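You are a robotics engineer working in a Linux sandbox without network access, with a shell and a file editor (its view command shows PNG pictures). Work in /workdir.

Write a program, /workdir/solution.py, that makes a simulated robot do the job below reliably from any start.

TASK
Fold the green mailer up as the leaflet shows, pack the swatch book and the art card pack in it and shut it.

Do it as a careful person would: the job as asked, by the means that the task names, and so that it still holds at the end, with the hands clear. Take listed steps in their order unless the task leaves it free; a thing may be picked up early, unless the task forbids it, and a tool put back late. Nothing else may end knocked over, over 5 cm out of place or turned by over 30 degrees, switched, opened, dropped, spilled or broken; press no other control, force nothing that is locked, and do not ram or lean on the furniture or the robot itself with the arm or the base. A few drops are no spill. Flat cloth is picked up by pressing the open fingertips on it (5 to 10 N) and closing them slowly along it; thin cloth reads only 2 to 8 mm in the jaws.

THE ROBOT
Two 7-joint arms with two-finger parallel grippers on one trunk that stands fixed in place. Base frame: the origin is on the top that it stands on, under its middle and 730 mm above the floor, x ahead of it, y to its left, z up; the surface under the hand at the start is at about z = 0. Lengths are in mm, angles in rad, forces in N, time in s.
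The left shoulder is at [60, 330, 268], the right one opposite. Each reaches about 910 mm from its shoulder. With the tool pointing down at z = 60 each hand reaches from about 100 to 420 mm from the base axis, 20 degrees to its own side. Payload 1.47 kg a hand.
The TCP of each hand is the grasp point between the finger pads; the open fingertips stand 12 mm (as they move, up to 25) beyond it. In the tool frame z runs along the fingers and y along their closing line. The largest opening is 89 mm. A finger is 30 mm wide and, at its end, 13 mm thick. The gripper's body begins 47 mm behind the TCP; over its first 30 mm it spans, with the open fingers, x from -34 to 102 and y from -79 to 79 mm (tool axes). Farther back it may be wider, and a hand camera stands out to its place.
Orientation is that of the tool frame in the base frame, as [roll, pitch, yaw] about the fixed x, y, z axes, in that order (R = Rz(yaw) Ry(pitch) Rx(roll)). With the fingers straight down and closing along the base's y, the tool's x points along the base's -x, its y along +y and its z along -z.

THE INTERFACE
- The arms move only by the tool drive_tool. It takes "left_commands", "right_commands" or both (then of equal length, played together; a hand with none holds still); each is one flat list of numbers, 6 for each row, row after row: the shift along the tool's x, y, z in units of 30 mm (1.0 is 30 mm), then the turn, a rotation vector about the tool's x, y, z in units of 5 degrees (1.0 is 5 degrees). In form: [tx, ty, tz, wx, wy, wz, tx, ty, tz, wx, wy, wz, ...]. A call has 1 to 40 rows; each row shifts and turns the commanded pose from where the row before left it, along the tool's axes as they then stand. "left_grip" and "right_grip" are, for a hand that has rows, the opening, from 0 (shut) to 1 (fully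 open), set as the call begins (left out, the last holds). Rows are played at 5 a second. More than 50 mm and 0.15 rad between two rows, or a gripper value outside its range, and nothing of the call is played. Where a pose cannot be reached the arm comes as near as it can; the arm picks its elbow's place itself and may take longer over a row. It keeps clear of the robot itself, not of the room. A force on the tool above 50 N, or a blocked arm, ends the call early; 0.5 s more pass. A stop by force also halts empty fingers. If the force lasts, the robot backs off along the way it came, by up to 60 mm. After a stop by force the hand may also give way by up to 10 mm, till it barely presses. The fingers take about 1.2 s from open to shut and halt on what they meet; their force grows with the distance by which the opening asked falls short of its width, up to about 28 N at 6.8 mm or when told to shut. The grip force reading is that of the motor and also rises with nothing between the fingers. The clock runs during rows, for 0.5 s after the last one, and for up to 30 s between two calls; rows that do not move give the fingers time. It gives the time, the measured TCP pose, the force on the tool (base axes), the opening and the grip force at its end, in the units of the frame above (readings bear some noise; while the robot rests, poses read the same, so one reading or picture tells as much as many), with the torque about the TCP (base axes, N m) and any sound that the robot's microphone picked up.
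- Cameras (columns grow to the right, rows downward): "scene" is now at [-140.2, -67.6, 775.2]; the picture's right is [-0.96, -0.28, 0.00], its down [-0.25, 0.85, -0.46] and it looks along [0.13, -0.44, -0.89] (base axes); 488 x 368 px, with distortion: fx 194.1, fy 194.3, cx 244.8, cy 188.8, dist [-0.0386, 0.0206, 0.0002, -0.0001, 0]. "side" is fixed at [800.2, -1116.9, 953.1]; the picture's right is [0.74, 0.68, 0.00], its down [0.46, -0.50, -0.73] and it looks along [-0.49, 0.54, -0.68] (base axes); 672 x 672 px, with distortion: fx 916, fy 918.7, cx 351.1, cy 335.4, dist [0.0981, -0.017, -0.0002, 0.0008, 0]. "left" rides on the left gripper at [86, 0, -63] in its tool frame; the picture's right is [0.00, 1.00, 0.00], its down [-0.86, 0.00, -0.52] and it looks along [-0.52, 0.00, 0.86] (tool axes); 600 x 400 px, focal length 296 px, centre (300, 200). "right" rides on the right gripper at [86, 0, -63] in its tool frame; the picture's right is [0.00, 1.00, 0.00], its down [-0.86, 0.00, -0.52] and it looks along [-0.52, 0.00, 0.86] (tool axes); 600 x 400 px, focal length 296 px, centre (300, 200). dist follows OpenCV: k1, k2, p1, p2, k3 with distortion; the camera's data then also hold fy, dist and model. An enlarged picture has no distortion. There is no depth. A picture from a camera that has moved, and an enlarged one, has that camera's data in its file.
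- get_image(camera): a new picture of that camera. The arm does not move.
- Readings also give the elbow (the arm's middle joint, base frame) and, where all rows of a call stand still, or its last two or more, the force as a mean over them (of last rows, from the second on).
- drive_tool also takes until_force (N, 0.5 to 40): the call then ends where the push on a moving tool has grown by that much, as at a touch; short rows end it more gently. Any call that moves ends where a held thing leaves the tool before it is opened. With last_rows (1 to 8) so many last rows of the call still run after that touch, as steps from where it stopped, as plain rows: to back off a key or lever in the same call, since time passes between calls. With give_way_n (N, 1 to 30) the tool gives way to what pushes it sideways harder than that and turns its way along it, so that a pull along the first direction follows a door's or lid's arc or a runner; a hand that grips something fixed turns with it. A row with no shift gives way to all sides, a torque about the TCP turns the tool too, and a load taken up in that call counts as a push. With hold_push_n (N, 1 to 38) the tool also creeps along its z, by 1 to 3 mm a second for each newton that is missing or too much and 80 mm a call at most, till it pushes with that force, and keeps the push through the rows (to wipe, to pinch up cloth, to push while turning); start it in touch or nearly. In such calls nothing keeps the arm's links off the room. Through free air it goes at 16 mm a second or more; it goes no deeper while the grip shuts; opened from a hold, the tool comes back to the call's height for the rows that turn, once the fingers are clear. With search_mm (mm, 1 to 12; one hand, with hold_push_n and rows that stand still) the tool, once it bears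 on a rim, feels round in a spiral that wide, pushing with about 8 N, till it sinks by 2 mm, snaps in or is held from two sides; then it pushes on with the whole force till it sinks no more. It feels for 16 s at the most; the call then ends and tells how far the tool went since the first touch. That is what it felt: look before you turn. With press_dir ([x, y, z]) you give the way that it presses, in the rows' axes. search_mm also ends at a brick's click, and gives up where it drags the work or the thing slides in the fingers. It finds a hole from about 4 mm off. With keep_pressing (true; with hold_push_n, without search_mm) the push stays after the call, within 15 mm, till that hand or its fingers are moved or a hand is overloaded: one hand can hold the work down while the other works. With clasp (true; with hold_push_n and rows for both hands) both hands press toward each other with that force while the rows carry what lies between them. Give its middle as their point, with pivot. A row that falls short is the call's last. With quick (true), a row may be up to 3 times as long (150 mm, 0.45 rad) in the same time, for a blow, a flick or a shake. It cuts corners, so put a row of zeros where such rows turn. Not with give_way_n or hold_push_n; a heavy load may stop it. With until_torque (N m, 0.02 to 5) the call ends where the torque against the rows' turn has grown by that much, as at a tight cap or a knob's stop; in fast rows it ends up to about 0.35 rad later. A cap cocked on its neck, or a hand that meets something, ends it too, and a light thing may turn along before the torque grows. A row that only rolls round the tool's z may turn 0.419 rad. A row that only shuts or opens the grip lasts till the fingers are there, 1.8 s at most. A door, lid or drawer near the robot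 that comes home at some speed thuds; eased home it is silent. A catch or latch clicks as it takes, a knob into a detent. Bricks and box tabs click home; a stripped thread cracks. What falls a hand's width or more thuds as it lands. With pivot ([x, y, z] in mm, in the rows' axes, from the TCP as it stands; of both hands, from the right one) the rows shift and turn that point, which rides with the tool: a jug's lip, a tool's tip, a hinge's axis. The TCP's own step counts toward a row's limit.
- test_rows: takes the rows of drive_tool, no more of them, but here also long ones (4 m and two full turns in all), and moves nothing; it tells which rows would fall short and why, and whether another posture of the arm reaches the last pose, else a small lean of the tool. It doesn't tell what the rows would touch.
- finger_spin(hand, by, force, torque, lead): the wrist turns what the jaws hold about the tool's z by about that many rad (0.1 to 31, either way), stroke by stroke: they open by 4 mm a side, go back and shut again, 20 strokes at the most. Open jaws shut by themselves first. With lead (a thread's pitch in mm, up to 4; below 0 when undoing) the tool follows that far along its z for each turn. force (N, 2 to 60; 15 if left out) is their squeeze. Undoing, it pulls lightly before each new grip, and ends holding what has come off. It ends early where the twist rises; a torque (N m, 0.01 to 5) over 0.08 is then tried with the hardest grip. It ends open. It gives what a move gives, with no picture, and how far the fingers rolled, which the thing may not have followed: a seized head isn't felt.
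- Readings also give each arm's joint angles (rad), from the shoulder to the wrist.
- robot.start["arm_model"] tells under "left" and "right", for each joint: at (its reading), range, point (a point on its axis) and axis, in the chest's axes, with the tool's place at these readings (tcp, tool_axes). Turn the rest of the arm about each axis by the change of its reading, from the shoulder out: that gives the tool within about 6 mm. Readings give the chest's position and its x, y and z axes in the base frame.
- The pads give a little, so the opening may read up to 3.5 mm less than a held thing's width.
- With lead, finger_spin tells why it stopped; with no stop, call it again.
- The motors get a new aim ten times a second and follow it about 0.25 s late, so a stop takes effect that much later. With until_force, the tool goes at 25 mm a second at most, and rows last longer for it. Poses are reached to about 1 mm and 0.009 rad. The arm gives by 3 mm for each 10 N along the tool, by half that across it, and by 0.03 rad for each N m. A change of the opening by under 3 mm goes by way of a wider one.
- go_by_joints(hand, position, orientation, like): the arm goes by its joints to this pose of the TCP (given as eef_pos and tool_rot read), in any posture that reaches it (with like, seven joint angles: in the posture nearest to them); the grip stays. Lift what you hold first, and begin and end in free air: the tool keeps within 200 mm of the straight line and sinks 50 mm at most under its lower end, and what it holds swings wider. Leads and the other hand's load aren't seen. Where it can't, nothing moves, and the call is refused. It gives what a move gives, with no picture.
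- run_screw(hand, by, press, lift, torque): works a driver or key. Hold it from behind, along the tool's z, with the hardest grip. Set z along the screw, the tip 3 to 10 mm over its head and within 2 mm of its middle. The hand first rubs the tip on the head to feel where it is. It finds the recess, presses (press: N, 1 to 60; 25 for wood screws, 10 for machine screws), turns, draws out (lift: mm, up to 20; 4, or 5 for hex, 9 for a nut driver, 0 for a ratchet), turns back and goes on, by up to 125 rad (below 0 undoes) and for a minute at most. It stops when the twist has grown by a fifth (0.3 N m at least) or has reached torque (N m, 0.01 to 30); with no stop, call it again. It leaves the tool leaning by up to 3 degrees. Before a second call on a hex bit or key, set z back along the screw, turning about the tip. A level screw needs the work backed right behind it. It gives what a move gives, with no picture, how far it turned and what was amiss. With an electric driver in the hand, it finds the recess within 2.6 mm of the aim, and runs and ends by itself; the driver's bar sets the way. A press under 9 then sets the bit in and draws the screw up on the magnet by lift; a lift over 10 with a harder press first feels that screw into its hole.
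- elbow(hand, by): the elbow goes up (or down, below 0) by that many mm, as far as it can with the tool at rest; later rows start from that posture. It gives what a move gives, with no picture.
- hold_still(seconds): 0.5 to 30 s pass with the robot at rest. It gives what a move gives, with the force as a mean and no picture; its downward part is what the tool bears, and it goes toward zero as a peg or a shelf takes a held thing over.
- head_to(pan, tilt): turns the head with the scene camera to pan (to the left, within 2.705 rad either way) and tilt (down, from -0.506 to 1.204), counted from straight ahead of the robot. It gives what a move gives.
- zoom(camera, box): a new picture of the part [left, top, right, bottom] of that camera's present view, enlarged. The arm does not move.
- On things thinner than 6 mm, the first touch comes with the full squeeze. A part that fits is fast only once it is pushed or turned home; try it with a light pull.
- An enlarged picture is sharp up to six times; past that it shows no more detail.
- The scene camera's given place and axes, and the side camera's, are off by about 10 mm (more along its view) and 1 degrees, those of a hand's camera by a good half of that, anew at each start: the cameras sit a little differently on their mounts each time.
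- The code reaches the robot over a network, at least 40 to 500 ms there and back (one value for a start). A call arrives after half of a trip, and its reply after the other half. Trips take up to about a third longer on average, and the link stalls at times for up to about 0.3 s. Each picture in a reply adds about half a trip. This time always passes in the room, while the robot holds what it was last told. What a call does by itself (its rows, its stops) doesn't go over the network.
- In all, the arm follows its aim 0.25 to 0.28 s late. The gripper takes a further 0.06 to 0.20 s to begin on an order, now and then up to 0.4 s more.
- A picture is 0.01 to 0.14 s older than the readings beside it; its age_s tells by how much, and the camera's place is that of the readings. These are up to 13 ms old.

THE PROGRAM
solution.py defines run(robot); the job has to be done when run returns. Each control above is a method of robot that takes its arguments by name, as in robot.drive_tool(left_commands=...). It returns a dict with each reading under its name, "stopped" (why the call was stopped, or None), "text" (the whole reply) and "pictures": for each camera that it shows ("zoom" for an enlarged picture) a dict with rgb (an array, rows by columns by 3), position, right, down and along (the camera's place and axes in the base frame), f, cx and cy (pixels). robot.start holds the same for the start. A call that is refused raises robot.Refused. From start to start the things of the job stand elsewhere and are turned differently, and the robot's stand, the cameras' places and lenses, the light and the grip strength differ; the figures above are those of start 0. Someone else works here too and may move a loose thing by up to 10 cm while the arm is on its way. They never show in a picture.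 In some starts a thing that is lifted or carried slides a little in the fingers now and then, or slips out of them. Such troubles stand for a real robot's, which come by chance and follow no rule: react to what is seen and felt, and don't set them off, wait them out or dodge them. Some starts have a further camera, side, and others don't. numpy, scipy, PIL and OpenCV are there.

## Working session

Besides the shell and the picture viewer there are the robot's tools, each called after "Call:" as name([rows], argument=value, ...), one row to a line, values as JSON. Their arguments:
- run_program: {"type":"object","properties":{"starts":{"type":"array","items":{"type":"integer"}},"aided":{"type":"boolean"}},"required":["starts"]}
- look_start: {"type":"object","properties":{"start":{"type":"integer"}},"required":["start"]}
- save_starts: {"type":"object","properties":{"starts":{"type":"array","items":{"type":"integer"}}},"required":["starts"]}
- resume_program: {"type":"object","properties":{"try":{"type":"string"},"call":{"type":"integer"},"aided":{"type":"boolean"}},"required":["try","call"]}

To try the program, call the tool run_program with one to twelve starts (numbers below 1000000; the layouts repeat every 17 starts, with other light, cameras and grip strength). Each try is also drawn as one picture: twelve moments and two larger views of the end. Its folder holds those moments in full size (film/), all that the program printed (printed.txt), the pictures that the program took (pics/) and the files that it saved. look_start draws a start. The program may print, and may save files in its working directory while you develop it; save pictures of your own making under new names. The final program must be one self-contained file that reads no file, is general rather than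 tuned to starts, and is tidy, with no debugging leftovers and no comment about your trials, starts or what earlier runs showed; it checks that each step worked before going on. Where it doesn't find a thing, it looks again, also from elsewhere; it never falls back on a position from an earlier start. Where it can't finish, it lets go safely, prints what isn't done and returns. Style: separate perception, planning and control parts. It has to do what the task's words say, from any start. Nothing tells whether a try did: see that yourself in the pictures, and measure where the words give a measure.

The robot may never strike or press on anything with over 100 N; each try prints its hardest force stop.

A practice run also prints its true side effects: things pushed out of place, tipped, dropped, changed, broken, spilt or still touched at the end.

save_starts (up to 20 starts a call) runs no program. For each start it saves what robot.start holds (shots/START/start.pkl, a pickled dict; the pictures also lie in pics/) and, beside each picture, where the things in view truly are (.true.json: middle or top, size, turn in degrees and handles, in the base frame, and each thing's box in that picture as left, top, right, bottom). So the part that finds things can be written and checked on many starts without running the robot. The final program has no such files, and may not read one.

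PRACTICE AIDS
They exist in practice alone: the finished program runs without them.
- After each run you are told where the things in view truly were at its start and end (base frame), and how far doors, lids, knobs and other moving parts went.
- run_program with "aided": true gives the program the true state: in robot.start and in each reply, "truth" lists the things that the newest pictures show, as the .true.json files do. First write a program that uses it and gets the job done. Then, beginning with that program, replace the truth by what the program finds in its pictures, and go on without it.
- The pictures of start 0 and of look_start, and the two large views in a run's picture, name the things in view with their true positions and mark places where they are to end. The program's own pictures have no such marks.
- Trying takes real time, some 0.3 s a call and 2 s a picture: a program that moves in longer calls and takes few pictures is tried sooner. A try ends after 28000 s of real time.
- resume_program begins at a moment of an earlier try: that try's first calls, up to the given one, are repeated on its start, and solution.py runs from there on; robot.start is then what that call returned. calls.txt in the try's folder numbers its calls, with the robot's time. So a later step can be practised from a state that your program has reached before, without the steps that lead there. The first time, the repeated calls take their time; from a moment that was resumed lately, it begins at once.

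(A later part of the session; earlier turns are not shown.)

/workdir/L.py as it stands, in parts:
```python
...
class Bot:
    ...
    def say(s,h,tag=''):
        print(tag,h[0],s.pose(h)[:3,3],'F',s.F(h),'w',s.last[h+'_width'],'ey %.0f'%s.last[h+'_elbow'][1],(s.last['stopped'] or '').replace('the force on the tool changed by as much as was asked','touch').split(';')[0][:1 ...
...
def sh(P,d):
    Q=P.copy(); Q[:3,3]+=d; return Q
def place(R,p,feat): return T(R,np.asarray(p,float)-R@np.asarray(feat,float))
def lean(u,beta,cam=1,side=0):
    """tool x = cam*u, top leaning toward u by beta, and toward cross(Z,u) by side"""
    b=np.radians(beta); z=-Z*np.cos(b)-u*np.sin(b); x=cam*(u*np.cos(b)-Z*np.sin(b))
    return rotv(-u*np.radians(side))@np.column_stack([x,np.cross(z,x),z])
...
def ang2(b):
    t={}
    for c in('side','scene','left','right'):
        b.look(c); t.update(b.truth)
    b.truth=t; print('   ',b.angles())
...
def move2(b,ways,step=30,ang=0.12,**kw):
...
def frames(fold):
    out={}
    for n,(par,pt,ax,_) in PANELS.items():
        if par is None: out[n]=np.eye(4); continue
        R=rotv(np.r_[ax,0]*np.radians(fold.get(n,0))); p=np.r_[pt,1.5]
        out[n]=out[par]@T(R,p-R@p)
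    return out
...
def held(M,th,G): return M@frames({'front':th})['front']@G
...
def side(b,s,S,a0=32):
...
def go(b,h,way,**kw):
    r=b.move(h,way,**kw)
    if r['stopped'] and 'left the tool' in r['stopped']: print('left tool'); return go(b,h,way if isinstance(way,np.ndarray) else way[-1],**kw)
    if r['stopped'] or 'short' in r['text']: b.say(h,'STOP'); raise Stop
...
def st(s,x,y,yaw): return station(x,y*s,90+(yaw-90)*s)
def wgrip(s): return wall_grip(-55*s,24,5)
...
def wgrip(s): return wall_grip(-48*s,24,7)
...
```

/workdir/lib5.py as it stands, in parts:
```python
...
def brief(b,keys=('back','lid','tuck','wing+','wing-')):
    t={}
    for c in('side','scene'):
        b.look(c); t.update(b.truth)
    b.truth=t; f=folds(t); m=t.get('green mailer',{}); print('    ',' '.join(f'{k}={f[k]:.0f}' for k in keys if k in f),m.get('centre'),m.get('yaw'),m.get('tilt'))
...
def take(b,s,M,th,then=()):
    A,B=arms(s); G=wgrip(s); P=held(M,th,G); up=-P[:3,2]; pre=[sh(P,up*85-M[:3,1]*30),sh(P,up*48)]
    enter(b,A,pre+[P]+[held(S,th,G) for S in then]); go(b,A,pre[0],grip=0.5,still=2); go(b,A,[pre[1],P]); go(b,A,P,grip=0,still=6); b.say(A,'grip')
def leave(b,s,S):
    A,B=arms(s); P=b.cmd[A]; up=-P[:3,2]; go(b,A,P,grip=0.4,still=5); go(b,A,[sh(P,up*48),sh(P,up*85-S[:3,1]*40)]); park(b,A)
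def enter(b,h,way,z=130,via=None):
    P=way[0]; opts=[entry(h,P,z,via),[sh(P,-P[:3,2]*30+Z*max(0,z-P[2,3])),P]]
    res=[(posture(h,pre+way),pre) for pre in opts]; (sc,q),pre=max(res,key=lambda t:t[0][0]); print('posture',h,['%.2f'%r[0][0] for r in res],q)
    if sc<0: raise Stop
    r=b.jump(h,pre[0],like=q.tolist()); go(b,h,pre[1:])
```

Call:
resume_program(try="053_start6", call=324, aided=true)

```text
start 6: the program ran to its end; ended at 547 s after 69 calls; force stops 0; side effects: mailer front is still touched; picture: runs/055_start6/film.png
truly, at the start (base frame, mm): green mailer middle [265.0, -9.0, 2.0], turned 92.0 degrees; swatch book middle [246.0, -392.0, 9.0], turned 88.0 degrees; green mailer inside top [261.0, -9.0, 3.0], turned 92.0 degrees; art card pack middle [262.0, 266.0, 9.0], turned 38.0 degrees; green mailer right front ear middle [344.0, 104.0, 2.0], turned to -0.0 degrees (shut 90.0, open 0.0); green mailer front wall middle [349.0, -5.0, 2.0], turned to -0.0 degrees (shut 90.0, open 0.0); green mailer right outer wall middle [260.0, 110.0, 2.0], turned to -0.0 degrees (shut 90.0, open 0.0); green mailer right wall top middle [259.0, 144.0, 2.0], turned to 0.0 degrees (shut 90.0, open 0.0); green mailer right inner wall middle [257.0, 177.0, 2.0], turned to 0.0 degrees (shut 90.0, open 0.0); green mailer left front ear middle [353.0, -114.0, 2.0], turned to -0.0 degrees (shut 90.0, open 0.0); green mailer left inner wall middle [273.0, -195.0, 2.0], turned to 0.0 degrees (shut 90.0, open 0.0); green mailer right back ear middle [178.0, 96.0, 2.0], turned to 0.0 degrees (shut 90.0, open 0.0); green mailer left wall top middle [272.0, -161.0, 2.0], turned to 0.0 degrees (shut 90.0, open 0.0); green mailer back wall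 middle [181.0, -12.0, 2.0], turned to -0.0 degrees (shut 90.0, open 0.0); green mailer left outer wall middle [271.0, -128.0, 2.0], turned to -0.0 degrees (shut 90.0, open 0.0); green mailer left back ear middle [187.0, -121.0, 2.0], turned to 0.0 degrees (shut 90.0, open 0.0)
truly, at the end (base frame, mm): green mailer middle [223.0, -23.0, 3.0], turned 52.0 degrees; swatch book middle [246.0, -392.0, 9.0], turned 88.0 degrees; green mailer inside top [220.0, -21.0, 4.0], turned 52.0 degrees; art card pack middle [262.0, 266.0, 9.0], turned 38.0 degrees; green mailer left front ear middle [196.0, -110.0, 32.0], turned to 89.4 degrees (shut 90.0, open 0.0); green mailer front wall middle [267.0, -58.0, 33.0], turned to 87.0 degrees (shut 90.0, open 0.0); green mailer left inner wall middle [173.0, -88.0, 33.0], turned to 91.0 degrees (shut 90.0, open 0.0); green mailer left wall top middle [170.0, -91.0, 63.0], turned to 88.4 degrees (shut 90.0, open 0.0); green mailer left outer wall middle [169.0, -93.0, 32.0], turned to 89.5 degrees (shut 90.0, open 0.0); green mailer left back ear middle [144.0, -70.0, 33.0], turned to 89.4 degrees (shut 90.0, open 0.0); green mailer left lid wing middle [136.0, -61.0, 117.0], turned to 77.3 degrees (shut 90.0, open 0.0); green mailer back wall middle [178.0, 12.0, 33.0], turned to 83.7 degrees (shut 90.0, open 0.0); green mailer right inner wall middle [273.0, 40.0, 35.0], turned to 92.7 degrees (shut 90.0, open 0.0); green mailer lid middle [169.0, 17.0, 115.0], turned to -1.1 degrees (shut 90.0, open 0.0); green mailer right wall top middle [275.0, 43.0, 65.0], turned to 86.6 degrees (shut 90.0, open 0.0); green mailer right outer wall middle [278.0, 46.0, 35.0], turned to 89.5 degrees (shut 90.0, open 0.0)
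truly, parts that move: green mailer right front ear turns from 90 (shut) to 0 (open) degrees: -0 at the start, -0 to 89.4 on the way, 89.4 at the end; green mailer front wall turns from 90 (shut) to 0 (open) degrees: -0 at the start, -0 to 87.9 on the way, 87 at the end; green mailer right outer wall turns from 90 (shut) to 0 (open) degrees: -0 at the start, -0 to 89.5 on the way, 89.5 at the end; green mailer right wall top turns from 90 (shut) to 0 (open) degrees: 0 at the start, 0 to 87.3 on the way, 86.6 at the end; green mailer right inner wall turns from 90 (shut) to 0 (open) degrees: 0 at the start, 0 to 92.7 on the way, 92.7 at the end; green mailer left front ear turns from 90 (shut) to 0 (open) degrees: -0 at the start, -0 to 89.5 on the way, 89.4 at the end; green mailer left inner wall turns from 90 (shut) to 0 (open) degrees: 0 at the start, 0 to 91 on the way, 91 at the end; green mailer right back ear turns from 90 (shut) to 0 (open) degrees: 0 at the start, 0 to 89.5 on the way, 89.4 at the end
     back=84 lid=-1 wing+=1 wing-=-10 [221.0, 26.0, 3.0] 128.0 1
posture right ['-1.71', '0.74'] [-0.5 -0.3  0.2  2.7  0.8  1.8  2.1]
-9 r [ 227.4 -138.4  119.1] F [0.  0.6 0.3] w 0.0 ey -321 
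     back=84 lid=-0 wing-=-8 [221.0, 26.0, 3.0] 128.0 1
32 r [ 263.8 -116.3  121.6] F [-0.6 -1.8 -0.2] w 0.0 ey -334 
     back=89 wing+=1 wing-=18 [222.0, 26.0, 2.0] 129.0 1
73 r [270.7 -85.7 123.2] F [ 0.  -1.3 -0.6] w 0.0 ey -331 
     back=89 lid=5 wing-=68 [221.0, 26.0, 3.0] 128.0 0
114 r [253.8 -67.  127.9] F [ 3.5 -4.6 -1.1] w 0.0 ey -324 
     lid=1 tuck=63 wing-=100 [218.0, 27.0, 4.0] 126.0 1
155 r [233.2 -59.6 129.4] F [ 2.7 -1.2 -0.2] w 0.0 ey -318 
     lid=-7 tuck=63 wing-=147 [218.0, 26.0, 3.0] 126.0 1
     back=85 wing+=1 wing-=78 [221.0, 26.0, 3.0] 128.0 1
    front=87 tuck=63 bear+=89 fear+=89 outer+=90 top+=87 inner+=92 bear-=89 fear-=89 wing-=77 outer-=90 top-=89 inner-=91 ?back,lid M=[223.0, -1.0, 2.0] 90.0 tilt 0
posture right ['0.56', '0.54'] [-0.2 -0.4  1.   2.5  0.4  0.9  2.1]
grip r [279.  -53.   50.6] F [-0.5 -0.5  0.3] w 2.8 ey -284 
     back=85 lid=-1 wing-=77 [223.0, -23.0, 2.0] 52.0 0
posture left ['-1.71', '0.74'] [-0.5 -0.3  0.2  2.7  0.8  1.8  2.1]
-9 l [227.5 139.2 119.9] F [-0.4  0.1  0. ] w 0.2 ey 325 
     back=85 lid=-1 wing+=1 wing-=77 [223.0, -24.0, 2.0] 52.0 0
32 l [263.2 117.3 122.3] F [-1.5  2.8  0.3] w 0.2 ey 335 
     wing+=16 wing-=77 [224.0, -24.0, 2.0] 51.0 1
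73 l [271.3  86.5 123.3] F [-0.3  1.7 -0.7] w 0.2 ey 331 
     wing+=68 wing-=77 [223.0, -25.0, 3.0] 52.0 1
114 l [254.5  69.8 127.6] F [ 5.   5.8 -1.5] w 0.2 ey 326 
     lid=1 wing+=100 wing-=77 [219.0, -24.0, 4.0] 54.0 2
155 l [232.4  59.1 128.3] F [1.9 0.9 0.4] w 0.2 ey 322 
     lid=-7 tuck=60 wing+=152 [221.0, -23.0, 3.0] 53.0 1
     back=84 wing+=80 wing-=77 [224.0, -23.0, 3.0] 52.0 1
    front=87 back=84 outer+=90 top+=87 inner+=93 bear-=89 fear-=89 wing-=77 outer-=90 top-=88 inner-=91 ?tuck,bear+,fear+,wing+ M=[223.0, -23.0, 3.0] 52.0 tilt 1
```

```bash
cd /workdir && sh pr 16
```

```text
runs/055_start6
393 546.5 s get_image
     back=84 lid=-1 wing+=1 wing-=-10 [221.0, 26.0, 3.0] 128.0 1
posture right ['-1.71', '0.74'] [-0.5 -0.3  0.2  2.7  0.8  1.8  2.1]
-9 r [ 227.4 -138.4  119.1] F [0.  0.6 0.3] w 0.0 ey -321 
     back=84 lid=-0 wing-=-8 [221.0, 26.0, 3.0] 128.0 1
32 r [ 263.8 -116.3  121.6] F [-0.6 -1.8 -0.2] w 0.0 ey -334 
     back=89 wing+=1 wing-=18 [222.0, 26.0, 2.0] 129.0 1
73 r [270.7 -85.7 123.2] F [ 0.  -1.3 -0.6] w 0.0 ey -331 
     back=89 lid=5 wing-=68 [221.0, 26.0, 3.0] 128.0 0
114 r [253.8 -67.  127.9] F [ 3.5 -4.6 -1.1] w 0.0 ey -324 
     lid=1 tuck=63 wing-=100 [218.0, 27.0, 4.0] 126.0 1
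155 r [233.2 -59.6 129.4] F [ 2.7 -1.2 -0.2] w 0.0 ey -318 
     lid=-7 tuck=63 wing-=147 [218.0, 26.0, 3.0] 126.0 1
     back=85 wing+=1 wing-=78 [221.0, 26.0, 3.0] 128.0 1
    front=87 tuck=63 bear+=89 fear+=89 outer+=90 top+=87 inner+=92 bear-=89 fear-=89 wing-=77 outer-=90 top-=89 inner-=91 M=[223.0, -1.0, 2.0] 90.0 tilt 0
posture right ['0.56', '0.54'] [-0.2 -0.4  1.   2.5  0.4  0.9  2.1]
grip r [279.  -53.   50.6] F [-0.5 -0.5  0.3] w 2.8 ey -284 
```

```bash
cd /workdir
cat >> lib5.py <<'EOF'
def lid_pose(l,r=84,x=25,ln=8):
    p=(frames({'back':85,'lid':l})['lid']@[x,115.2+r,0,1])[:3]
    return place(lean(Y,ln),p,[-16,0,24.4])
def guide_pose(l,t,s,x=-22,off=0):
    p=(frames({'back':85,'lid':l,'tuck':t})['tuck']@[x,219.5+s,-off,1])[:3]
    return place(lean(-Y,45),p,[16,0,24.4]) if 0 else tipat(lean(-Y,45),p,(frames({'back':85,'lid':l,'tuck':t})['tuck'])[:3,2])
def tipat(R,p,n):
    return place(R,p,[16*np.sign(R[:,0]@n),0,24.4])
def close(b,S):
    A,B='right','left'; w=lambda P:S@P
    go(b,A,held(S,87,wgrip(1)),step=15); leave(b,1,S)
    stop=w(place(lean(-Y,45),[-22,-57,45],[-16,0,24.4]))
    g=[w(guide_pose(*a)) for a in((58,60,44,-22,12),(58,75,44),(58,88,44),(58,101,44),(64,102,44),(70,101,42),(78,96,30))]
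    enter(b,A,[sh(stop,-S[:3,1]*25+Z*50),stop]+g,z=150); go(b,A,[sh(stop,-S[:3,1]*15),stop],grip=0)
    way=[w(lid_pose(l)) for l in np.linspace(-18,50,7)]
    enter(b,B,[sh(way[0],Z*70)]+way+[w(lid_pose(96))],z=240); go(b,B,way[0],grip=0); brief(b)
    go(b,B,way[1:4],step=10); b.say(B); b.say(A); brief(b); go(b,B,way[4:],step=10); b.say(B); b.say(A); brief(b)
    go(b,A,[sh(stop,-S[:3,1]*40),sh(g[0],-S[:3,1]*35)]); go(b,B,w(lid_pose(58))); brief(b); go(b,A,g[0])
    for P in g[1:4]: go(b,A,P,step=6); b.say(A); brief(b)
    for l,P in zip((64,70,78),g[4:]):
        move2(b,{A:[P],B:[w(lid_pose(l))]},step=4); b.say(A); b.say(B); brief(b)
    go(b,A,sh(g[-1],-S[:3,1]*40+Z*30)); brief(b)
    for l in(88,94,98):
        go(b,B,w(lid_pose(l)),step=4); b.say(B); brief(b)
    go(b,B,sh(b.cmd[B],Z*80)); brief(b); b.r.hold_still(seconds=3); ang2(b)
EOF
cat > exp.py <<'EOF'
def job(b):
    close(b,st(1,215,-25,52))
EOF
sh mk
```

```text
(no output)
```

Call:
resume_program(try="055_start6", call=393, aided=true)

```text
start 6: the program ran to its end; ended at 564 s after 12 calls; force stops 0; side effects: none; picture: runs/056_start6/film.png
truly, at the start (base frame, mm): green mailer middle [265.0, -9.0, 2.0], turned 92.0 degrees; swatch book middle [246.0, -392.0, 9.0], turned 88.0 degrees; green mailer inside top [261.0, -9.0, 3.0], turned 92.0 degrees; art card pack middle [262.0, 266.0, 9.0], turned 38.0 degrees; green mailer right front ear middle [344.0, 104.0, 2.0], turned to -0.0 degrees (shut 90.0, open 0.0); green mailer front wall middle [349.0, -5.0, 2.0], turned to -0.0 degrees (shut 90.0, open 0.0); green mailer right outer wall middle [260.0, 110.0, 2.0], turned to -0.0 degrees (shut 90.0, open 0.0); green mailer right wall top middle [259.0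, 144.0, 2.0], turned to 0.0 degrees (shut 90.0, open 0.0); green mailer right inner wall middle [257.0, 177.0, 2.0], turned to 0.0 degrees (shut 90.0, open 0.0); green mailer left front ear middle [353.0, -114.0, 2.0], turned to -0.0 degrees (shut 90.0, open 0.0); green mailer left inner wall middle [273.0, -195.0, 2.0], turned to 0.0 degrees (shut 90.0, open 0.0); green mailer right back ear middle [178.0, 96.0, 2.0], turned to 0.0 degrees (shut 90.0, open 0.0); green mailer left wall top middle [272.0, -161.0, 2.0], turned to 0.0 degrees (shut 90.0, open 0.0); green mailer back wall middle [181.0, -12.0, 2.0], turned to -0.0 degrees (shut 90.0, open 0.0); green mailer left outer wall middle [271.0, -128.0, 2.0], turned to -0.0 degrees (shut 90.0, open 0.0); green mailer left back ear middle [187.0, -121.0, 2.0], turned to 0.0 degrees (shut 90.0, open 0.0)
truly, at the end (base frame, mm): green mailer middle [217.0, -22.0, 2.0], turned 52.0 degrees; swatch book middle [246.0, -392.0, 9.0], turned 88.0 degrees; green mailer inside top [214.0, -20.0, 3.0], turned 52.0 degrees; art card pack middle [262.0, 266.0, 9.0], turned 38.0 degrees; green mailer front wall middle [260.0, -57.0, 32.0], turned to 87.0 degrees (shut 90.0, open 0.0); green mailer left front ear middle [189.0, -109.0, 32.0], turned to 89.4 degrees (shut 90.0, open 0.0); green mailer left inner wall middle [166.0, -86.0, 33.0], turned to 91.0 degrees (shut 90.0, open 0.0); green mailer left wall top middle [164.0, -89.0, 63.0], turned to 88.4 degrees (shut 90.0, open 0.0); green mailer left outer wall middle [162.0, -92.0, 32.0], turned to 89.5 degrees (shut 90.0, open 0.0); green mailer left back ear middle [138.0, -69.0, 33.0], turned to 89.4 degrees (shut 90.0, open 0.0); green mailer right wall top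 middle [269.0, 45.0, 63.0], turned to 86.6 degrees (shut 90.0, open 0.0); green mailer right outer wall middle [271.0, 47.0, 32.0], turned to 89.5 degrees (shut 90.0, open 0.0); green mailer back wall middle [172.0, 13.0, 32.0], turned to 83.7 degrees (shut 90.0, open 0.0); green mailer left lid wing middle [130.0, -58.0, 117.0], turned to 77.3 degrees (shut 90.0, open 0.0); green mailer right back ear middle [243.0, 65.0, 33.0], turned to 89.4 degrees (shut 90.0, open 0.0); green mailer lid middle [164.0, 19.0, 114.0], turned to -1.1 degrees (shut 90.0, open 0.0)
truly, parts that move: green mailer right front ear turns from 90 (shut) to 0 (open) degrees: -0 at the start, -0 to 89.5 on the way, 89.4 at the end; green mailer front wall turns from 90 (shut) to 0 (open) degrees: -0 at the start, -0 to 87.9 on the way, 87 at the end; green mailer right outer wall turns from 90 (shut) to 0 (open) degrees: -0 at the start, -0 to 89.5 on the way, 89.5 at the end; green mailer right wall top turns from 90 (shut) to 0 (open) degrees: 0 at the start, 0 to 87.3 on the way, 86.6 at the end; green mailer right inner wall turns from 90 (shut) to 0 (open) degrees: 0 at the start, 0 to 92.7 on the way, 92.7 at the end; green mailer left front ear turns from 90 (shut) to 0 (open) degrees: -0 at the start, -0 to 89.4 on the way, 89.4 at the end; green mailer left inner wall turns from 90 (shut) to 0 (open) degrees: 0 at the start, 0 to 91 on the way, 91 at the end; green mailer right back ear turns from 90 (shut) to 0 (open) degrees: 0 at the start, 0 to 89.4 on the way, 89.4 at the end
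posture right ['0.50', '1.03'] [-0.5 -0.1  0.8  2.4  0.7  1.4  0.6]
posture left ['-0.59', '-1.23'] [ 0.3 -0.8  0.8  2.5  0.5  1.3 -3. ]
    front=87 back=84 bear+=89 fear+=89 outer+=90 top+=87 inner+=93 bear-=89 fear-=89 wing-=77 outer-=90 top-=88 inner-=91 ?tuck,wing+ M=[217.0, -22.0, 2.0] 52.0 tilt 0
```

```bash
cd /workdir && sh pr 14; cat > seq.py <<'EOF'
import sys,glob
from PIL import Image,ImageDraw
d=sorted(glob.glob('runs/*'))[-1] if len(sys.argv)<5 else sys.argv[4]; fs=sorted(glob.glob(d+'/pics/*side.png'),key=lambda f:int(f.split('/')[-1].split('_')[0]))
idx=[int(i) for i in sys.argv[1].split(',')]; box=tuple(int(i) for i in sys.argv[2].split(',')); c=int(sys.argv[3])
W=1400//c; H=W*(box[3]-box[1])//(box[2]-box[0]); m=Image.new('RGB',(W*c,H*((len(idx)+c-1)//c)))
for k,i in enumerate(idx):
    m.paste(Image.open(fs[i]).crop(box).resize((W,H),Image.LANCZOS),(k%c*W,k//c*H)); ImageDraw.Draw(m).text((k%c*W+3,k//c*H+3),fs[i].split('/')[-1],fill='yellow')
m.save('v/m.png'); print(len(fs))
EOF
python3 seq.py 0,2,3,6,8,-1 270,200,570,480 3
```

```text
runs/056_start6
405 564.2 s get_image
posture right ['0.50', '1.03'] [-0.5 -0.1  0.8  2.4  0.7  1.4  0.6]
posture left ['-0.59', '-1.23'] [ 0.3 -0.8  0.8  2.5  0.5  1.3 -3. ]
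    front=87 back=84 bear+=89 fear+=89 outer+=90 top+=87 inner+=93 bear-=89 fear-=89 wing-=77 outer-=90 top-=88 inner-=91 M=[217.0, -22.0, 2.0] 52.0 tilt 0Traceback (most recent call last):
  File "/workdir/seq.py", line 7, in <module>
    m.paste(Image.open(fs[i]).crop(box).resize((W,H),Image.LANCZOS),(k%c*W,k//c*H)); ImageDraw.Draw(m).text((k%c*W+3,k//c*H+3),fs[i].split('/')[-1],fill='yellow')
                       ~~^^^
IndexError: list index out of range
```

View /workdir/v/m.png

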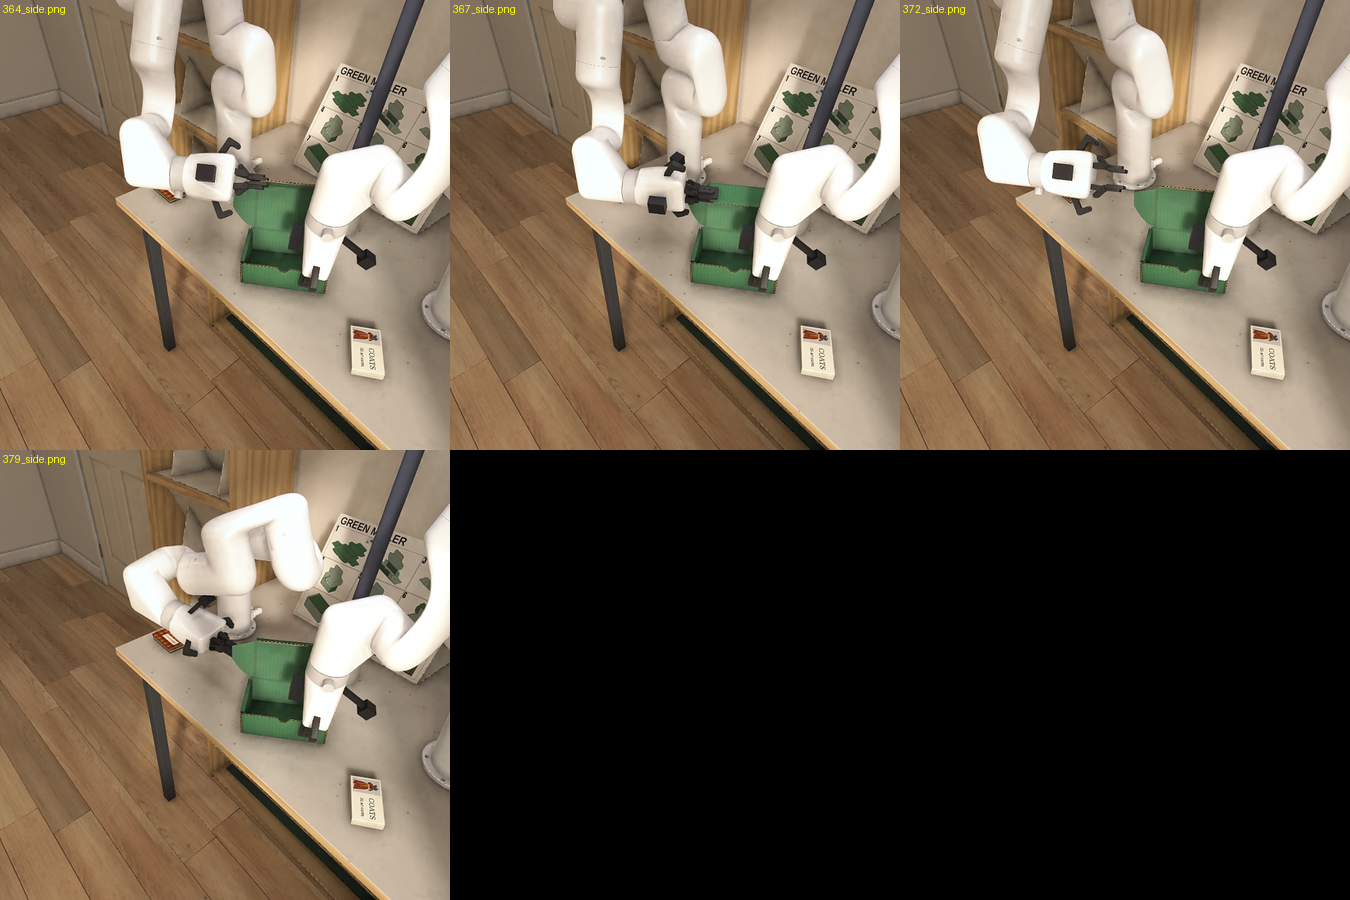

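```bash
cd /workdir; ls; cat mk; cat pr
```

```text
L.py
dev.py
ev.py
exp.py
lib0.py
lib1.py
lib2.py
lib3.py
lib4.py
lib5.py
mk
model.py
mont.py
pics
pr
runs
s1.py
seq.py
shots
solution.py
start0
sw.py
t1.py
t2.py
t3.py
t4.py
t5.py
t6.py
t7.py
tab.py
v
cat lib0.py lib1.py model.py lib2.py lib3.py lib4.py lib5.py > L.py; cat L.py exp.py > solution.py
f=$(ls -d runs/* | tail -1); echo $f; tail -1 $f/calls.txt; sed 's/ ?[a-z,+-]*//' $f/printed.txt | cut -c1-170 | head -${1:-200}
```

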